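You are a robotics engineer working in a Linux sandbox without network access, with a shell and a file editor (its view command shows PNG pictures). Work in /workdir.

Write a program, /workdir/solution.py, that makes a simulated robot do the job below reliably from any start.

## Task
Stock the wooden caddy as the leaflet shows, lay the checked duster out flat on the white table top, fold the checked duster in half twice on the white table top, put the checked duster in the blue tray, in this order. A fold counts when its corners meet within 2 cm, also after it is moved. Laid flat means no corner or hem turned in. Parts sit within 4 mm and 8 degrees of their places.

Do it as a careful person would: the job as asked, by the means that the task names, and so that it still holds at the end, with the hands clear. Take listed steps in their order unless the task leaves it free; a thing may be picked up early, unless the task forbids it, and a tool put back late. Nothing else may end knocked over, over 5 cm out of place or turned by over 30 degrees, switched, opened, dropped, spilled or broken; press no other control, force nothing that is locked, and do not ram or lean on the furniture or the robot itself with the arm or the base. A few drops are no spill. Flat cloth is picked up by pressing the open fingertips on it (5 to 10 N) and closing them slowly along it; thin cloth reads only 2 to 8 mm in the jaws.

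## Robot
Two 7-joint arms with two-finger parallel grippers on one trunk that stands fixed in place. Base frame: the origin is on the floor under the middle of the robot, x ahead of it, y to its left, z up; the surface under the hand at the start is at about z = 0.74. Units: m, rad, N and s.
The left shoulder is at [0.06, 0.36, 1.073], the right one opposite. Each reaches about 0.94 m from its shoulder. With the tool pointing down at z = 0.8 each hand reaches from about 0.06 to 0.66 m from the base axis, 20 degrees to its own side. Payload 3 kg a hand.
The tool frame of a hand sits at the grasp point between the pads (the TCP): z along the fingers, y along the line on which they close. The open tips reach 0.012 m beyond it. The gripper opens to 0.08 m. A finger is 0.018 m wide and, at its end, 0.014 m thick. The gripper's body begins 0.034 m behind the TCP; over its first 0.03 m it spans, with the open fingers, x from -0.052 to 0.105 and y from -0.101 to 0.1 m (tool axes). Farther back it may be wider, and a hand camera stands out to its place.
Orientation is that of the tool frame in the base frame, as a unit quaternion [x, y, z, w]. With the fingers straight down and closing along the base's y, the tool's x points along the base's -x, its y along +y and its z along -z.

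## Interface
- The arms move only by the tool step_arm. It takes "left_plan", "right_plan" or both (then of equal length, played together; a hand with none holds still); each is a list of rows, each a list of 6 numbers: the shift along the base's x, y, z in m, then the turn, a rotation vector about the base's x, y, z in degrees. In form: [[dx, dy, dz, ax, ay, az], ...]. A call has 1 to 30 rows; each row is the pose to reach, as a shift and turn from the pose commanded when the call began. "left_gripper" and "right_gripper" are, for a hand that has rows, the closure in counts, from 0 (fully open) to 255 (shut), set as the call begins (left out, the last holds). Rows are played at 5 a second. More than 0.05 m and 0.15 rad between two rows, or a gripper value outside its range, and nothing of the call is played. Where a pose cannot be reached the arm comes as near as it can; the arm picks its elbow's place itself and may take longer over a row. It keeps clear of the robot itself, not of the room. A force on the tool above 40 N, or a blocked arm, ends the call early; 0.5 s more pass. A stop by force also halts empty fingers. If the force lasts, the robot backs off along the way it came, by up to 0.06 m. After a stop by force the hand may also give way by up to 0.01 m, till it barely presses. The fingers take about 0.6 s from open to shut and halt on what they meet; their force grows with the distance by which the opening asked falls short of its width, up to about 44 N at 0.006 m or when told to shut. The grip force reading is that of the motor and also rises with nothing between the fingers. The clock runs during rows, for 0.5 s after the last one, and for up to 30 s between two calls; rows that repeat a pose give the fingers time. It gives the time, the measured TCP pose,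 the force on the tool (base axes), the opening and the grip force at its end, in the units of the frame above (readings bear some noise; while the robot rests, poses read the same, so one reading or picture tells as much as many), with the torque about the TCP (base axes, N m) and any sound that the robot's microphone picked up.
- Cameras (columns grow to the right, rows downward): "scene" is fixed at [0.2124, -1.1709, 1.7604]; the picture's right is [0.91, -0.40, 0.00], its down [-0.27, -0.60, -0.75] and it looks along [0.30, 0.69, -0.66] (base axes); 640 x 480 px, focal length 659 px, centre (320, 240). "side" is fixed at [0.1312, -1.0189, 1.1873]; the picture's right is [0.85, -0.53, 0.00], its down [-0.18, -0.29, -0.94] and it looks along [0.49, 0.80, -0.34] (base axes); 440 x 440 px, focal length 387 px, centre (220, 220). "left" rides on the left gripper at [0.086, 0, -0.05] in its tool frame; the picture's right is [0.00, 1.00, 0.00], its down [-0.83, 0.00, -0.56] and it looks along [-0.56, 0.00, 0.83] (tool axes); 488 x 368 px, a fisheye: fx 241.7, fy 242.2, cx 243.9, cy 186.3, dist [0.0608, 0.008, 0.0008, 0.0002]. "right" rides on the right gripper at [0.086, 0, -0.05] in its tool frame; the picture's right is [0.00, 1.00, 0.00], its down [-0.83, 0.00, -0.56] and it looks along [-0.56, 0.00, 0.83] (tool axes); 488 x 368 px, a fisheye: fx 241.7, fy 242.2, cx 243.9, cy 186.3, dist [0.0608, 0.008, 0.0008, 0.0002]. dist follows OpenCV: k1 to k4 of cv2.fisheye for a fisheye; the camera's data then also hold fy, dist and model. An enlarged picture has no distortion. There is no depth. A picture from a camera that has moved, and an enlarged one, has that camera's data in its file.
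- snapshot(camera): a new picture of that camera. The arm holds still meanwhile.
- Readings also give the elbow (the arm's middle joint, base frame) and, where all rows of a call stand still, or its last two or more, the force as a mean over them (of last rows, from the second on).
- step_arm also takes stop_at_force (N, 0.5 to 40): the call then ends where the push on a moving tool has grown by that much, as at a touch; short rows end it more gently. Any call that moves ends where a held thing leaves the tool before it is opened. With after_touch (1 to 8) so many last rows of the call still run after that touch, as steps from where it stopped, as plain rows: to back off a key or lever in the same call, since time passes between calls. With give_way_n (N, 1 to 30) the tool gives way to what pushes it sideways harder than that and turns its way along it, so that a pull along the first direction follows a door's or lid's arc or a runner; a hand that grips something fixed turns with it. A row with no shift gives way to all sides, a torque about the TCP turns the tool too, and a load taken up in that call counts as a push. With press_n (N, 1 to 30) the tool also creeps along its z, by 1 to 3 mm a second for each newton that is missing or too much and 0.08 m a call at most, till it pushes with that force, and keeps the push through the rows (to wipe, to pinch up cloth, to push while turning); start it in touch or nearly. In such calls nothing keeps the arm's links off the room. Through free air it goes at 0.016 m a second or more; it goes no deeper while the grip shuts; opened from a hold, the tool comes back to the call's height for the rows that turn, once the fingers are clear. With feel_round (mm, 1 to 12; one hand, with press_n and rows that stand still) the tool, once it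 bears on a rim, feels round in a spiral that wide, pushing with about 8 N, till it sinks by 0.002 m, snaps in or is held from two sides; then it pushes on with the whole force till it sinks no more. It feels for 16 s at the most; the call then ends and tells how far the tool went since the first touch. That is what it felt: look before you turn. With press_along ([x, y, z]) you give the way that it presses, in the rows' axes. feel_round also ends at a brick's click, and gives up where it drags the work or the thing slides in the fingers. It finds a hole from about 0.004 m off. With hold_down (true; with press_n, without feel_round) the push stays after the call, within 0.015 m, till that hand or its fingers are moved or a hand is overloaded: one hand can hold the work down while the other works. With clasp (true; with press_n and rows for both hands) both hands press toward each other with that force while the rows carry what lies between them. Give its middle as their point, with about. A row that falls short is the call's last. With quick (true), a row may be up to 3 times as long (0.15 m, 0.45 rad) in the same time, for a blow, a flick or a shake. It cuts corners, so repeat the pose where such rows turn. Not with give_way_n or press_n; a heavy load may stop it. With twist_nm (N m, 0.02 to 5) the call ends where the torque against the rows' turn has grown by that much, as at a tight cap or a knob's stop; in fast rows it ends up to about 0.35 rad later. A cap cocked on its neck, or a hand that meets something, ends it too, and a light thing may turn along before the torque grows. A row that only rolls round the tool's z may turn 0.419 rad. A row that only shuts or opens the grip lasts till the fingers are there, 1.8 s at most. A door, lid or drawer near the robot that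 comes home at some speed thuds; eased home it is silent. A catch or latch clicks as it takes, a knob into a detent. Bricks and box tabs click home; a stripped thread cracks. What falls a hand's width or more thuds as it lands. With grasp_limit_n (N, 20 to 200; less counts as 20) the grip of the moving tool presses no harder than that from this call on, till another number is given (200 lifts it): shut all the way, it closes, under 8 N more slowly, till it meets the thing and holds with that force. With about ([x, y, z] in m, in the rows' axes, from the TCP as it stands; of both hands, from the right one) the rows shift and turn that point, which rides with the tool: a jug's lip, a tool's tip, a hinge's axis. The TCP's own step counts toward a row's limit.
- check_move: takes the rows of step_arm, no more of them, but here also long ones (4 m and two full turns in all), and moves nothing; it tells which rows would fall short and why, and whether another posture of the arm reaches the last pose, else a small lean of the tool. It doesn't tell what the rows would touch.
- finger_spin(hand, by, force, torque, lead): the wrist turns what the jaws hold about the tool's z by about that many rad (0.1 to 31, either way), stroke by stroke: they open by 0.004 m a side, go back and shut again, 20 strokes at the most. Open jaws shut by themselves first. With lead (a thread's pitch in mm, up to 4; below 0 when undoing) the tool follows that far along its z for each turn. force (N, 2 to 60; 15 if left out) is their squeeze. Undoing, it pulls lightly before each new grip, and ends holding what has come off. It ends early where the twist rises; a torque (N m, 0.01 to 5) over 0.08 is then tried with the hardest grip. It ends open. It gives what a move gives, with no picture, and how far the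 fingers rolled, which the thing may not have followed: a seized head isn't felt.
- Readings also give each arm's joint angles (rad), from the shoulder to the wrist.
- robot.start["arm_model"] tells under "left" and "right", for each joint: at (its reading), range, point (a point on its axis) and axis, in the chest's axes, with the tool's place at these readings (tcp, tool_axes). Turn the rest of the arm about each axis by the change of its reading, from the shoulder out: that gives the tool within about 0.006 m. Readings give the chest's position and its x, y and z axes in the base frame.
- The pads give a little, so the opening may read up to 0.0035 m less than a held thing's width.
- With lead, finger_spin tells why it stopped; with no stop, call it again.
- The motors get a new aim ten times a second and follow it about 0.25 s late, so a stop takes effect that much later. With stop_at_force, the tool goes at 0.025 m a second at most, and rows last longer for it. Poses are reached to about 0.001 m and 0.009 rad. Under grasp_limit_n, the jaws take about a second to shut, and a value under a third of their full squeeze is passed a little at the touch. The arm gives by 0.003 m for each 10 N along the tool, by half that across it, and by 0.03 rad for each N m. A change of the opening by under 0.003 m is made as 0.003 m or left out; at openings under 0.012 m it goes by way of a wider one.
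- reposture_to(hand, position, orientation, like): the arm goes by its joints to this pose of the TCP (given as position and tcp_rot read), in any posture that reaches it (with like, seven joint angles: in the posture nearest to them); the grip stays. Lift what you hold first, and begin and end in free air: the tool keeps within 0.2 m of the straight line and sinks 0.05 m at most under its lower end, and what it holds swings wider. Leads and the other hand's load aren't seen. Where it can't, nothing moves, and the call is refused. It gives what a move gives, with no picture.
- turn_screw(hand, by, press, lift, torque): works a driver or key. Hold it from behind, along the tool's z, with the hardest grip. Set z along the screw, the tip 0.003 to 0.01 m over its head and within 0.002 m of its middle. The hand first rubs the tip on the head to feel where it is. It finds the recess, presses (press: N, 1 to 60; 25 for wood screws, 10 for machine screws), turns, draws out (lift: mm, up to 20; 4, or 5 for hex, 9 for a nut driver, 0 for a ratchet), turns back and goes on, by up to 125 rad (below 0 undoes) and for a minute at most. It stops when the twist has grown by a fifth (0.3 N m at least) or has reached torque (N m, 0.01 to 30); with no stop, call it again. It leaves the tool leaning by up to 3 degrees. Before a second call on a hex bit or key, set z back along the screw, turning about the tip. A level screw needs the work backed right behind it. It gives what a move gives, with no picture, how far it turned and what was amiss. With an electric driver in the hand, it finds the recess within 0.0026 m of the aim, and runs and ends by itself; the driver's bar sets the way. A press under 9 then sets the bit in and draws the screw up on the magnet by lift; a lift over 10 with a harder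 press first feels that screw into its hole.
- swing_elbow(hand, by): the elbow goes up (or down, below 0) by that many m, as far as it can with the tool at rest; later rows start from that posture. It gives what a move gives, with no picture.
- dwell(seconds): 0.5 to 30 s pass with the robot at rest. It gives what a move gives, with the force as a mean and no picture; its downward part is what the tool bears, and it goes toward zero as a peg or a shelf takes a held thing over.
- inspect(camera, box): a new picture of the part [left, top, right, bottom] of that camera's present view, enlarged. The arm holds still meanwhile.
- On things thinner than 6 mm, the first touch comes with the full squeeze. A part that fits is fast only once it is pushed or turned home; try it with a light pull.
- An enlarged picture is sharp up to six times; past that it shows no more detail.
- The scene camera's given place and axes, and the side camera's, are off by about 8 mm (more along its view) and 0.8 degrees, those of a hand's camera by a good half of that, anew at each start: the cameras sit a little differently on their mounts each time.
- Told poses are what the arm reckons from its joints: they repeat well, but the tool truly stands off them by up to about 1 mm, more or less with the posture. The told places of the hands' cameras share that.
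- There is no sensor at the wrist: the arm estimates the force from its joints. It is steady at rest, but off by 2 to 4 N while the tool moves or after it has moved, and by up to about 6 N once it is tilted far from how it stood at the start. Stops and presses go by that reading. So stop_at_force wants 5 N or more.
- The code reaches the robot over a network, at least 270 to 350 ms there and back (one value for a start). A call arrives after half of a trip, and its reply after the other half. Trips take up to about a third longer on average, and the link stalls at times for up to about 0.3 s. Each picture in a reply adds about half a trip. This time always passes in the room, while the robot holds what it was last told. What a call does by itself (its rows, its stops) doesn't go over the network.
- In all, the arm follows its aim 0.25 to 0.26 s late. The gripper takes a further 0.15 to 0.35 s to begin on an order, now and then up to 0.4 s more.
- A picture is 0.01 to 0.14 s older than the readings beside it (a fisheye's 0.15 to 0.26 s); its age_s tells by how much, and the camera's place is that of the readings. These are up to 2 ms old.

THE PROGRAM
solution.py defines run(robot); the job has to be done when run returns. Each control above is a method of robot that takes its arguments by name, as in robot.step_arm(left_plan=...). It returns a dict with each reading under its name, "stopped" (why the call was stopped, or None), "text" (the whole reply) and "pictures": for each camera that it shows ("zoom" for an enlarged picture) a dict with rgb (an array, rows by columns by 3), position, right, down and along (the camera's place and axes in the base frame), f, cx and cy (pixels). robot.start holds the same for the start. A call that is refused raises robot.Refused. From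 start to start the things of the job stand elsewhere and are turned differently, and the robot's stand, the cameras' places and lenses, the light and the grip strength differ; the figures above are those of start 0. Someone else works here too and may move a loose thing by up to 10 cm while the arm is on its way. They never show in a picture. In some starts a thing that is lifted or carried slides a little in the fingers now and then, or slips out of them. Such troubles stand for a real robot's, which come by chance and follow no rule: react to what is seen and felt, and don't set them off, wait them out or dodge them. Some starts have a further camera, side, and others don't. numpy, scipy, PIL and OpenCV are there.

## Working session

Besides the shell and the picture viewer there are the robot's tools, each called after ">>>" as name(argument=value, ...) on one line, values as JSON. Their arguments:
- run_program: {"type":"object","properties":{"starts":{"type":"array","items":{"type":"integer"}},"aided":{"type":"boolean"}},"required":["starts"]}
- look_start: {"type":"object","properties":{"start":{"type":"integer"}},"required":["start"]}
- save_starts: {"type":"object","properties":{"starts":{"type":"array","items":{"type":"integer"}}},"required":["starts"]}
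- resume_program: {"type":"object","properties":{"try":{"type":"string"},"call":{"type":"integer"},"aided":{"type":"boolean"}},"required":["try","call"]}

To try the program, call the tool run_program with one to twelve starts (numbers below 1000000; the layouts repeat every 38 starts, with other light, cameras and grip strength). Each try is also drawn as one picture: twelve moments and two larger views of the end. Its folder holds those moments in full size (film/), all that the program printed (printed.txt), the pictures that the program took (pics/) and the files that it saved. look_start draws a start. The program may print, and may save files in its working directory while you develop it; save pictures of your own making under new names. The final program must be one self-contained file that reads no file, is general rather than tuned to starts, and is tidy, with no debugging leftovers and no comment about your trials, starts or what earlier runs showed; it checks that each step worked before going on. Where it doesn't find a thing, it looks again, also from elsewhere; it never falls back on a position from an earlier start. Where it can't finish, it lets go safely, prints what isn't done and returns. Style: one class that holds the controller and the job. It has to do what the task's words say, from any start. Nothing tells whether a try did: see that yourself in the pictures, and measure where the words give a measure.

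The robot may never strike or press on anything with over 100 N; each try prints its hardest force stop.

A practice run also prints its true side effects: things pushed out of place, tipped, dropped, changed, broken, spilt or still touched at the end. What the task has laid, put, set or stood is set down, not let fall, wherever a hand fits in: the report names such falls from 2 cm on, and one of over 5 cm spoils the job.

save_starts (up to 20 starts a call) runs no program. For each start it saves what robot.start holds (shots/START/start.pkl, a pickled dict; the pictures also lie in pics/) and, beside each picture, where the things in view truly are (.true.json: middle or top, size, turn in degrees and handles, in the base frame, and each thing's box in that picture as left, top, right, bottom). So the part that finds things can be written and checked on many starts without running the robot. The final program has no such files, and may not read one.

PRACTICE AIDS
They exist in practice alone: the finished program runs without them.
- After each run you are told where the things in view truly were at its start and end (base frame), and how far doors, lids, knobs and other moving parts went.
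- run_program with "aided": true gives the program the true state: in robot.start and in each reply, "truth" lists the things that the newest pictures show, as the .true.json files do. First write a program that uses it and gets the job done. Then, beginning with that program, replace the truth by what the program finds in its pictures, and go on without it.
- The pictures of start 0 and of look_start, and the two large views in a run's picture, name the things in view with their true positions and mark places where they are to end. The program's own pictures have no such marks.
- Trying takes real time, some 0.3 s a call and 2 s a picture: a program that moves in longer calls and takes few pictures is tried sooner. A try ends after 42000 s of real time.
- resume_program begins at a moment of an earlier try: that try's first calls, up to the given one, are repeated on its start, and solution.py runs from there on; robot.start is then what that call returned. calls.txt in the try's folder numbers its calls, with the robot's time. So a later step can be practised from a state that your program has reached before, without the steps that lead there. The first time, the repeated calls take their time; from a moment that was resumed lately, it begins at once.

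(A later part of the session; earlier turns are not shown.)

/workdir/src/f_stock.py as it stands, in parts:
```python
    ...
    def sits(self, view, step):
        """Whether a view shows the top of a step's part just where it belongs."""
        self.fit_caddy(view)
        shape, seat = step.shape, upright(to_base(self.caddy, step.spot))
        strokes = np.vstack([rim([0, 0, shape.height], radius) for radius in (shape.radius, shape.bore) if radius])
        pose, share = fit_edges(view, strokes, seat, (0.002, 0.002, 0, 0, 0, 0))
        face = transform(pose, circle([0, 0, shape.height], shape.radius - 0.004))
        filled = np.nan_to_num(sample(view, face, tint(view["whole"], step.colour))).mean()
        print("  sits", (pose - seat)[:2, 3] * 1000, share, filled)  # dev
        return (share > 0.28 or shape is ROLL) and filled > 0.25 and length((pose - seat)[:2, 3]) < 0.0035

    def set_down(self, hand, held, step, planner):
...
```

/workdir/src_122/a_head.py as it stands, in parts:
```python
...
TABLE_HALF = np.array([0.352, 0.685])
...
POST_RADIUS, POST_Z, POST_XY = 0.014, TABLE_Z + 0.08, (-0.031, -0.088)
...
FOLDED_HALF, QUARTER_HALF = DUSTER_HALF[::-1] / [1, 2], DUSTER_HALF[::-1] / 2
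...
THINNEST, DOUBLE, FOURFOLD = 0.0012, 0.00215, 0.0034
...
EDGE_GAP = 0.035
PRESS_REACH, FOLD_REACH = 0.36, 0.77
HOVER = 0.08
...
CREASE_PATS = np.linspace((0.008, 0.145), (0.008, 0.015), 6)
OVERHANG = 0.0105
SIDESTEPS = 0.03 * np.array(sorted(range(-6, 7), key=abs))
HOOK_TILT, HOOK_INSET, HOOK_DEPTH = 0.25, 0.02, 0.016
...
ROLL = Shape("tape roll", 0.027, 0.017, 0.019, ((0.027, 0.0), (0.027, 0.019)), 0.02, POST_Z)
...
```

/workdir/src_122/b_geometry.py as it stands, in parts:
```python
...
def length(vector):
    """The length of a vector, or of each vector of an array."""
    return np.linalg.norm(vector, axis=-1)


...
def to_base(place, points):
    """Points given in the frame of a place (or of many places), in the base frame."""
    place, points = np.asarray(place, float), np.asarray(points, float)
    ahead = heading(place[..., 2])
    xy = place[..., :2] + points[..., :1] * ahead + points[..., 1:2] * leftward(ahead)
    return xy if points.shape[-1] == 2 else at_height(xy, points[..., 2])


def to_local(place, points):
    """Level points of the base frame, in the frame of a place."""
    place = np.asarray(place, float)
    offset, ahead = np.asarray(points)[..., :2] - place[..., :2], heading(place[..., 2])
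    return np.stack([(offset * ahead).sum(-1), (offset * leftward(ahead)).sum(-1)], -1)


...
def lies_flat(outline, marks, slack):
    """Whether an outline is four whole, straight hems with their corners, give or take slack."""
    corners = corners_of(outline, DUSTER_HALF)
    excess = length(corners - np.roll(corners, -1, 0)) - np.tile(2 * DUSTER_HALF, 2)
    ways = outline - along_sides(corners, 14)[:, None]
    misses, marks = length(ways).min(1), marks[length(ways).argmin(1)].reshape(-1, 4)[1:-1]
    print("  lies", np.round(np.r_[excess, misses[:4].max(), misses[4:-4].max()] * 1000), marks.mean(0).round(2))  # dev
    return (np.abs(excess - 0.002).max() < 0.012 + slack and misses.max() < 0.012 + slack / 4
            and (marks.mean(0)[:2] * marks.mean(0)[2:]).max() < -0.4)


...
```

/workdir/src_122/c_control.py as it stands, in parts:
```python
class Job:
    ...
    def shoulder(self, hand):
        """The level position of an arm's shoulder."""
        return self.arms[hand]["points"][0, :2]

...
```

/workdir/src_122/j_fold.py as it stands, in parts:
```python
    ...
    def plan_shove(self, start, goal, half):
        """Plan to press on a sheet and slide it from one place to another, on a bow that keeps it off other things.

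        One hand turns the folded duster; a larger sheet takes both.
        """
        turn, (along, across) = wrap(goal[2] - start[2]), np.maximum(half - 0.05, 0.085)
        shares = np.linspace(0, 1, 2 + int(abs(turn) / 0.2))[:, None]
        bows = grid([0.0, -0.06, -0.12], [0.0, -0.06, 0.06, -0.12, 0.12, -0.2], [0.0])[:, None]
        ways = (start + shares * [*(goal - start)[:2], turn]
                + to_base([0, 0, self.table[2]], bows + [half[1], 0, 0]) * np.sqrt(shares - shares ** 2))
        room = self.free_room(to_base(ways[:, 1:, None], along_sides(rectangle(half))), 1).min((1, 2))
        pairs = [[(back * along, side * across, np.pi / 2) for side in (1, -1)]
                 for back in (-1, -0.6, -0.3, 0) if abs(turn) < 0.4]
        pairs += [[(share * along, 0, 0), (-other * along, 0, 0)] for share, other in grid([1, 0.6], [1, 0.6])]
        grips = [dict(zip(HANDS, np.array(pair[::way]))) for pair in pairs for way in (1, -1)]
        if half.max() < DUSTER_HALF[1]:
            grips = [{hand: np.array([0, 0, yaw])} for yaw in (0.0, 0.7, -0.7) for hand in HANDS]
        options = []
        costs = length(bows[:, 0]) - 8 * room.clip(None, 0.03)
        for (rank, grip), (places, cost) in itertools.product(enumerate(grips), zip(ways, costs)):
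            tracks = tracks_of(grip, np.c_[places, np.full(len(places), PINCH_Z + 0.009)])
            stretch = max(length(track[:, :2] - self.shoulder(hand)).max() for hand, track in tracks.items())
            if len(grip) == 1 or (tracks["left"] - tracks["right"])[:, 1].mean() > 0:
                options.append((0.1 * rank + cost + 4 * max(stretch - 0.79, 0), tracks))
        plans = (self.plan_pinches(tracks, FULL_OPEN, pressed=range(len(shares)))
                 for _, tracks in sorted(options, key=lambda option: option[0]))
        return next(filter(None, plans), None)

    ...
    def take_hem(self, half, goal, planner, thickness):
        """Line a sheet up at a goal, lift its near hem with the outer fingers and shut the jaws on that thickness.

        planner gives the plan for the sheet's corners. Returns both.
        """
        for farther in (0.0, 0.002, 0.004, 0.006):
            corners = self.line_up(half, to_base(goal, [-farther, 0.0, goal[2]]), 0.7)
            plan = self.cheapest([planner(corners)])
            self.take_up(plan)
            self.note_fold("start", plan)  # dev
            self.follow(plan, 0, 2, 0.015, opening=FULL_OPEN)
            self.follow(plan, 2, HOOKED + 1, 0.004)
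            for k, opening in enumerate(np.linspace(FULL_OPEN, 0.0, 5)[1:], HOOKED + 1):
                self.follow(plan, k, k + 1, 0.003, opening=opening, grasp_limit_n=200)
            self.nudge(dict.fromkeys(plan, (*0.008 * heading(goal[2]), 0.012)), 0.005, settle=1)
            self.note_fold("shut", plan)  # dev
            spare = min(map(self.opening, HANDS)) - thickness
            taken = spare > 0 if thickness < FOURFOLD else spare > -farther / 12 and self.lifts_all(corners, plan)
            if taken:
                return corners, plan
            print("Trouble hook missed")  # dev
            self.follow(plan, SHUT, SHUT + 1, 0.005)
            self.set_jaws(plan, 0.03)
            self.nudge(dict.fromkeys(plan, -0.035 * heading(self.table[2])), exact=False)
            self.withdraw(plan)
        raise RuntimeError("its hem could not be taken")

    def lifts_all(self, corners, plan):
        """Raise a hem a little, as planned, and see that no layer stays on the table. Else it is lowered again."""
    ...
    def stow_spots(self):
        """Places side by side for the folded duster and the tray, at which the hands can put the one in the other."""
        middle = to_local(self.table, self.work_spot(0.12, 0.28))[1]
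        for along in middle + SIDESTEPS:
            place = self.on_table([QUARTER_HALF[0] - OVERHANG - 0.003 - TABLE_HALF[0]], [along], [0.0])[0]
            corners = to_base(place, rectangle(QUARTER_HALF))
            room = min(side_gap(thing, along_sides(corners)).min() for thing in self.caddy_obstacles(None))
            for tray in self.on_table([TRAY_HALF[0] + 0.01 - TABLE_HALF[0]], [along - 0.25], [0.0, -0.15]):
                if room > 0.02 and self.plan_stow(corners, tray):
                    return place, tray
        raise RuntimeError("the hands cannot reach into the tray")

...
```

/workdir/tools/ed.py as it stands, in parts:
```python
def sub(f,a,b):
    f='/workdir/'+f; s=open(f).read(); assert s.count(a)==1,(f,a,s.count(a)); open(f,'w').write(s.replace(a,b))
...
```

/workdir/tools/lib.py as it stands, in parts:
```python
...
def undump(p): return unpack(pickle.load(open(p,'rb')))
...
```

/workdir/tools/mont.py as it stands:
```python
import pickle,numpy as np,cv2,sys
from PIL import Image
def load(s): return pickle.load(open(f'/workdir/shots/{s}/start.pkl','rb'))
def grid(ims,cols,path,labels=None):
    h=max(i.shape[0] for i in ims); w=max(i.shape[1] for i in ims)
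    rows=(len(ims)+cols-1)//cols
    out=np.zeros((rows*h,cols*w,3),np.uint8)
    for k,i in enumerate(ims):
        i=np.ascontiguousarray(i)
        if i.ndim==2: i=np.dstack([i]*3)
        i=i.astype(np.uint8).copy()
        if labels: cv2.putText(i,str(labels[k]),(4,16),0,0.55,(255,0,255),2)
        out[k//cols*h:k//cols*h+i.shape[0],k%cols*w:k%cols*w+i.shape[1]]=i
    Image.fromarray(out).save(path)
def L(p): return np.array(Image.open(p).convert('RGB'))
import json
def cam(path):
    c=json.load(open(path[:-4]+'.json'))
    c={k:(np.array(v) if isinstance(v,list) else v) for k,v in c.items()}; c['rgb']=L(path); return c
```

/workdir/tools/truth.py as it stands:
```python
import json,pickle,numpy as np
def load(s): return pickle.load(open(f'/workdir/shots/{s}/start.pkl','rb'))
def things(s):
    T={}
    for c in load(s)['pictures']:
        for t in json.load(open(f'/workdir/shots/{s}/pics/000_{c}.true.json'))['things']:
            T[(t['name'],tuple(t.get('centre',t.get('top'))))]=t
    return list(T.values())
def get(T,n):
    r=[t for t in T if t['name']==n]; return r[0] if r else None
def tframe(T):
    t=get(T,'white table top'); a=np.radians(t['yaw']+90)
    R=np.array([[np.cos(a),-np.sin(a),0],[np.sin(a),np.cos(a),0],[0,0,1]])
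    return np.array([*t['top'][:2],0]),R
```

```bash
cd /workdir && cat > tools/pr.py <<'EOF'
import re,glob,numpy as np
rows=[]
for f in sorted(glob.glob('runs/1[012][0-9]_*/log.txt')):
    if int(f[5:8])<108: continue
    L=[l for l in open(f,errors='ignore') if l.startswith('#')]
    for i,l in enumerate(L):
        m=re.findall(r' ([lr]) n(\d+) p(\[.*?\]) f(\[.*?\]) w([\d.]+)',l)
        if len(m)==1 and m[0][1] in('9','8') and 'stop_at_force' in l and eval(m[0][2])[2]<0.7565:
            h=m[0][0]; p=eval(m[0][2]); d=np.hypot(p[0]-0.06,p[1]-(0.36 if h=='l' else -0.36))
            name='(left' if h=='l' else '(right'
            hit=[int(re.search(r'limit at (\d+)',x)[1]) for x in L[i:i+6] if 'passed its limit' in x and name in x]
            rows.append((h=='r',d,float(m[0][4]),max(hit,default=0),int(f[5:8])))
R=np.array(rows,float)
for wide in (0,1):
  for h in (0,1):
    print('wide',wide,'right',h,end=': ')
    for a,b in zip([0,.36,.38,.40,.42,.44,.46,.5,.6],[.36,.38,.40,.42,.44,.46,.5,.6,1]):
        s=R[(R[:,0]==h)&((R[:,2]>0.075)==wide)&(R[:,1]>=a)&(R[:,1]<b)]
        print('%.2f %d%s'%(a,len(s),s[s[:,3]>0,3].astype(int).tolist()),end='  ')
    print()
EOF
python3 tools/pr.py; grep -a -c "passed its limit" runs/1[12][0-9]_*/log.txt | grep -v ":0" | tr '\n' ' '
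```

```text
wide 0 right 0: 0.00 0[]  0.36 0[]  0.38 1[]  0.40 2[]  0.42 7[]  0.44 6[]  0.46 20[]  0.50 158[]  0.60 317[]  
wide 0 right 1: 0.00 0[]  0.36 7[]  0.38 16[]  0.40 12[]  0.42 22[]  0.44 26[]  0.46 52[]  0.50 211[]  0.60 222[]  
wide 1 right 0: 0.00 0[]  0.36 0[]  0.38 1[]  0.40 3[]  0.42 7[]  0.44 15[]  0.46 31[]  0.50 95[]  0.60 131[]  
wide 1 right 1: 0.00 0[]  0.36 23[51, 75, 61, 58]  0.38 20[50]  0.40 18[62]  0.42 11[]  0.44 22[]  0.46 27[]  0.50 64[]  0.60 42[]  
runs/111_start247/log.txt:2 runs/112_start271/log.txt:2 runs/121_start295/log.txt:2 runs/121_start297/log.txt:1 runs/123_start322/log.txt:2 runs/123_start327/log.txt:1 
```

```bash
cd /workdir/tools && cat > pr2.py <<'EOF'
from lib import *
import re
out=[]
for f in sorted(glob.glob('/workdir/runs/1[012][0-9]_*/log.txt')):
    n=int(f.split('/')[-2][:3])
    if n<112: continue
    try: st=undump(f[:-7]+'stocked.pkl')
    except Exception: continue
    E=np.array([*to_base(st['table'],[-TABLE_HALF[0],0]),st['table'][2]])
    last=None; press=[]; share=0
    for l in open(f,errors='ignore'):
        if l.startswith('  DUSTER'): share=float(l.split()[-1])
        elif l.startswith('  overhangs'):
            o=np.array(list(map(float,re.findall(r'-?\d+\.\d*',l))))
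            if last is not None and len(press)==2 and np.abs(last-10.5).max()<80: out.append((share,min(press),max(press),(10.5-last).mean(),np.abs(o-10.5).max()))
            last=o; press=[]
        elif l.startswith('  P ') or l.startswith('Trouble'): last=None
        elif l.startswith('#'):
            m=re.findall(r' ([lr]) n(\d+) p(\[.*?\]) f(\[.*?\]) w([\d.]+)',l)
            if len(m)==1 and m[0][1] in('9','8') and 'stop_at_force' in l and float(m[0][4])>0.07: press.append(to_local(E,eval(m[0][2]))[0]+(last.mean()/1000 if last is not None else 0))
R=np.array(out)
for name,sel in (('full',R[:,0]>0.8),('half',(R[:,0]<0.8)&(R[:,0]>0.4))):
    for a,b in zip([0,.07,.13,.18,.25],[.07,.13,.18,.25,.5]):
        for dn,ds in (('out>15',R[:,3]>15),('small',np.abs(R[:,3])<=15),('in',R[:,3]<-15)):
            s=R[sel&ds&(R[:,2]>=a)&(R[:,2]<b)]
            if len(s): print(name,a,dn,len(s),'miss med %.1f p80 %.1f max %.1f'%(np.median(s[:,4]),np.percentile(s[:,4],80),s[:,4].max()))
EOF
python3 pr2.py
```

```text
full 0 out>15 14 miss med 1.5 p80 2.1 max 3.6
full 0 small 36 miss med 1.0 p80 1.5 max 3.1
full 0.07 out>15 3 miss med 1.3 p80 2.4 max 3.1
full 0.07 small 5 miss med 1.6 p80 2.2 max 3.1
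full 0.13 out>15 1 miss med 1.8 p80 1.8 max 1.8
full 0.13 small 1 miss med 1.8 p80 1.8 max 1.8
half 0 small 36 miss med 1.0 p80 1.5 max 3.7
half 0.07 small 7 miss med 0.9 p80 1.4 max 1.9
```

```bash
cd /workdir && python3 - <<'EOF'
exec(open('tools/ed.py').read())
sub('src/j_fold.py','for back in (-1, -0.6, -0.3, 0) if abs(turn) < 0.4]','for back in (-1, -0.6, -0.3, 0, 0.3) if abs(turn) < 0.4]')
sub('src/j_fold.py','''            stretch = max(length(track[:, :2] - self.shoulder(hand)).max() for hand, track in tracks.items())
''','''            reaches = np.array([length(track[:, :2] - self.shoulder(hand)) for hand, track in tracks.items()])
            strain = 4 * max(reaches.max() - 0.79, 0) + 12 * max(STEADY_REACH - reaches[:, 0].min(), 0)
''')
sub('src/j_fold.py','options.append((0.1 * rank + cost + 4 * max(stretch - 0.79, 0), tracks))','options.append((0.1 * rank + cost + strain, tracks))')
sub('src/a_head.py','PRESS_REACH, FOLD_REACH = 0.36, 0.77','PRESS_REACH, STEADY_REACH, FOLD_REACH = 0.36, 0.43, 0.77')
sub('src/f_stock.py','''        return (share > 0.28 or shape is ROLL) and filled > 0.25 and length((pose - seat)[:2, 3]) < 0.0035
''','''        miss = length((pose - seat)[:2, 3]) - max(shape.bore - POST_RADIUS, 0)
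        return (share > 0.28 or shape is ROLL) and filled > 0.25 and miss < 0.0035
''')
EOF
cat > tools/stw2.py <<'EOF'
import re,glob,numpy as np
rows=[];att=[]
for f in sorted(glob.glob('runs/1[012][0-9]_*/log.txt')):
    if int(f[5:8])<113: continue
    on=False;k=0
    for l in open(f,errors='ignore'):
        if l.startswith('READY'): on=True;k=0
        if l.startswith('STAGE') or l.startswith('Trouble with the duster'): on=False
        if on and l.startswith('  P start'): S=np.array(eval(re.search(r'\[\[.*\]\]',l)[0]))
        if on and l.startswith('  P shut'):
            T=np.array(eval(re.search(r'\[\[.*\]\]',l)[0])); w=list(map(float,re.findall(r' w([\d.]+)',l)))
            for s,t in zip(S,T): rows.append((-s[0],s[2],t[2]<12,k))
            att.append((f[5:17],k,-S[:,0].max(),-S[:,0].min(),(T[:,2]<12).sum(),*w)); k+=1
R=np.array(rows)
for o in range(-4,23):
    s=R[R[:,0]==o]
    if len(s): print(o,len(s),'missed',int(s[:,2].sum()),'low layers',int((s[:,1]<=2).sum()),'zmin',s[:,1].min())
print(len(att),sum(a[1]==0 for a in att))
for a in att:
    if a[4] or min(a[5:])<3.4 or a[1]: print(a[0],*map(float,a[1:]))
EOF
python3 tools/stw2.py; grep -a -B12 "  sits" runs/12[0-3]*/log.txt runs/11[6-9]*/log.txt | grep -a "  sits" | python3 -c "
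import sys,re,math
for l in sys.stdin:
    r=list(map(float,re.findall(r'-?\d+\.?\d*(?:e-?\d+)?',l.split('sits')[1])))
    if math.hypot(r[0],r[1])>3 or r[2]<0.29: print(l.strip())"
```

```text
-3 2 missed 0 low layers 0 zmin 6
-2 3 missed 0 low layers 0 zmin 5
0 7 missed 1 low layers 2 zmin 1
1 4 missed 1 low layers 1 zmin 1
2 2 missed 1 low layers 2 zmin 1
3 8 missed 0 low layers 2 zmin 1
4 19 missed 2 low layers 8 zmin 1
5 16 missed 2 low layers 9 zmin 1
6 15 missed 3 low layers 9 zmin 1
7 11 missed 0 low layers 1 zmin 1
8 10 missed 2 low layers 5 zmin 1
9 20 missed 1 low layers 10 zmin -8
10 16 missed 0 low layers 9 zmin -2
11 22 missed 0 low layers 11 zmin -1
12 27 missed 0 low layers 14 zmin -2
13 26 missed 0 low layers 9 zmin -5
14 12 missed 0 low layers 5 zmin -5
15 17 missed 0 low layers 5 zmin -3
16 7 missed 0 low layers 2 zmin 0
17 10 missed 0 low layers 8 zmin -3
18 1 missed 0 low layers 0 zmin 6
19 4 missed 0 low layers 2 zmin 0
65 46
118_start252 0.0 6.0 11.0 1.0 3.8 3.5
118_start252 1.0 12.0 15.0 0.0 3.8 5.4
118_start281 1.0 2.0 17.0 0.0 3.4 7.2
118_start281 2.0 -2.0 18.0 0.0 3.0 4.2
120_start283 0.0 0.0 13.0 1.0 3.2 3.5
120_start283 1.0 1.0 16.0 1.0 3.2 3.5
120_start283 2.0 0.0 16.0 0.0 3.2 3.8
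120_start291 0.0 2.0 13.0 1.0 3.6 3.2
120_start291 1.0 6.0 19.0 0.0 3.2 4.0
120_start291 2.0 5.0 19.0 0.0 3.0 3.6
121_start297 0.0 9.0 13.0 0.0 2.3 4.1
121_start297 1.0 15.0 17.0 0.0 1.8 4.1
121_start297 2.0 14.0 17.0 0.0 4.0 4.3
121_start298 0.0 3.0 12.0 1.0 3.6 3.4
121_start298 1.0 6.0 13.0 0.0 4.2 4.2
121_start300 0.0 4.0 12.0 0.0 2.8 3.9
121_start300 1.0 5.0 16.0 0.0 3.9 3.9
123_start319 0.0 4.0 14.0 1.0 4.1 3.3
123_start319 1.0 4.0 17.0 1.0 4.1 3.3
123_start319 2.0 5.0 19.0 1.0 3.0 3.3
123_start319 3.0 6.0 19.0 1.0 3.7 3.3
123_start323 0.0 0.0 10.0 1.0 4.1 3.3
123_start323 1.0 0.0 11.0 1.0 4.1 3.3
123_start323 2.0 1.0 12.0 0.0 4.1 4.1
123_start323 0.0 8.0 12.0 1.0 4.1 3.3
123_start323 1.0 11.0 15.0 0.0 4.1 4.1
123_start324 0.0 4.0 13.0 0.0 2.7 4.4
123_start324 1.0 3.0 15.0 0.0 4.0 4.2
123_start326 0.0 4.0 12.0 1.0 4.2 3.4
123_start326 1.0 8.0 15.0 0.0 4.2 4.2
runs/123_start323/log.txt:  sits [-0.2082  0.0458] 0.2625 1.0
runs/123_start325/log.txt:  sits [-1.4852 -3.9052] 0.425 1.0
runs/123_start352/log.txt:  sits [1.4107 0.1021] 0.275 1.0
runs/118_start267/log.txt:  sits [-0.3923 -5.062 ] 0.4875 1.0
runs/118_start281/log.txt:  sits [0.1642 0.8638] 0.2875 1.0
runs/119_start267/log.txt:  sits [7.5674 2.9588] 0.675 1.0
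```

```bash
cd /workdir && python3 - <<'EOF'
exec(open('tools/ed.py').read())
sub('src/b_geometry.py','misses.max() < 0.012 + slack / 4\n            and (marks.mean(0)[:2] * marks.mean(0)[2:]).max() < -0.4)','misses.max() < 0.012 + slack / 2\n            and (marks.mean(0)[:2] * marks.mean(0)[2:]).max() < 25 * slack - 0.4)')
sub('src/j_fold.py','for farther in (0.0, 0.002, 0.004, 0.006):','for attempt, farther in enumerate((0.0, 0.002, 0.004, 0.002)):')
sub('src/j_fold.py','''            taken = spare > 0 if thickness < FOURFOLD else spare > -farther / 12 and self.lifts_all(corners, plan)
''','''            taken = spare > 0 if thickness < FOURFOLD else spare > -0.00017 * attempt and self.lifts_all(corners, plan)
''')
sub('src/j_fold.py','[QUARTER_HALF[0] - OVERHANG - 0.003 - TABLE_HALF[0]]','[QUARTER_HALF[0] - STOW_OVERHANG - TABLE_HALF[0]]')
sub('src/a_head.py','OVERHANG = 0.0105\n','OVERHANG, STOW_OVERHANG = 0.0105, 0.0155\n')
EOF
awk 'length>120 && !/# dev$/' src/*.py; tools/build.sh dev/hook.py dev/f5.py; cat dev/hook.py | head -33
```

```text
import sys, time, pickle, traceback
def setup(robot):
    sys.stdout=open('log.txt','w',buffering=1); np.set_printoptions(precision=4,suppress=True,linewidth=200)
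    job=Job(robot); job.t0=time.time(); job.ncall=0; job.truth={}
    order=job.order
    def logged(control,**a):
        try: r=order(control,**a); job.ncall+=1
        except RuntimeError as e: print('Trouble REFUSED',e,a.get('hand'),np.round(a.get('like',0),3)); raise
        for t in r.get('truth') or []:
            o=job.truth.get(t['name']); job.truth[t['name']]=t
            if o and 'centre' in t and 'tape' not in t['name'] and length(np.subtract(o['centre'],t['centre']))>0.012 and max(o['centre'][2],t['centre'][2])<(0.8 if 'leaf' not in t['name'] else 2): print('  MOVED',t['name'],o['centre'],t['centre'],o.get('yaw'),t.get('yaw'),'tilt',t.get('tilt'))
        if r.get('truth'): job.truths=r['truth']
        H=[h for h in HANDS if h+'_plan' in a or a.get('hand')==h]
        print('#%d %.1f/%.0f'%(job.ncall,job.readings['t'],time.time()-job.t0),control[:4],a.get('camera',''),*[f"{h[0]} n{len(a.get(h+'_plan',[]))} p{job.readings[h+'_position']} f{job.readings[h+'_contact_force']} w{job.opening(h)}" for h in H],
              'dq %.2f'%np.abs(job.joints(a['hand'])-a['like']).max() if 'like' in a else '',*[k for k in a if k in('press_n','stop_at_force','feel_round')],r.get('stopped') or '')
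        return r
    job.order=logged
    def note_held(view,held,step):
        c=transform(view['tool']@held,[0,0,step.shape.height/2]); T=[t for t in getattr(job,'truths',[]) if step.shape.name in t['name'] and step.colour in t['name']]
        if T:
            t=min(T,key=lambda t:length(t['centre']-c)); d=(t['centre']-c)@(view['tool']@held)[:3,:3]
            if length(d)>0.003 or t['tilt']>3:
                print('  SLID',d*1000,t['tilt']); job.saved.setdefault('slid',[]).append((view,held,step[0],step[1][0],t))
    def note_trouble(step):
        job.order('snapshot',camera='scene')
        print('  TRUTH',[(t['centre'],t['tilt']) for t in getattr(job,'truths',[]) if step.shape.name in t['name'] and step.colour in t['name']])
    def note_stray(views,step,spot):
        T=[t for t in getattr(job,'truths',[]) if step.shape.name in t['name'] and step.colour in t['name']]
        print('  STRAY TRUTH',[(t['centre'],t['tilt']) for t in T]); job.nstray=getattr(job,'nstray',0)+1
        dump('stray%d'%job.nstray,dict(views=views,step=STOCK.index(step),spot=spot,truth=T,state=state(job),wide=getattr(job,'wide',None)))
    spots=job.stray_spots
    def stray_spots(views,colour): job.wide=views; return spots(views,colour)
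    job.stray_spots=stray_spots
```

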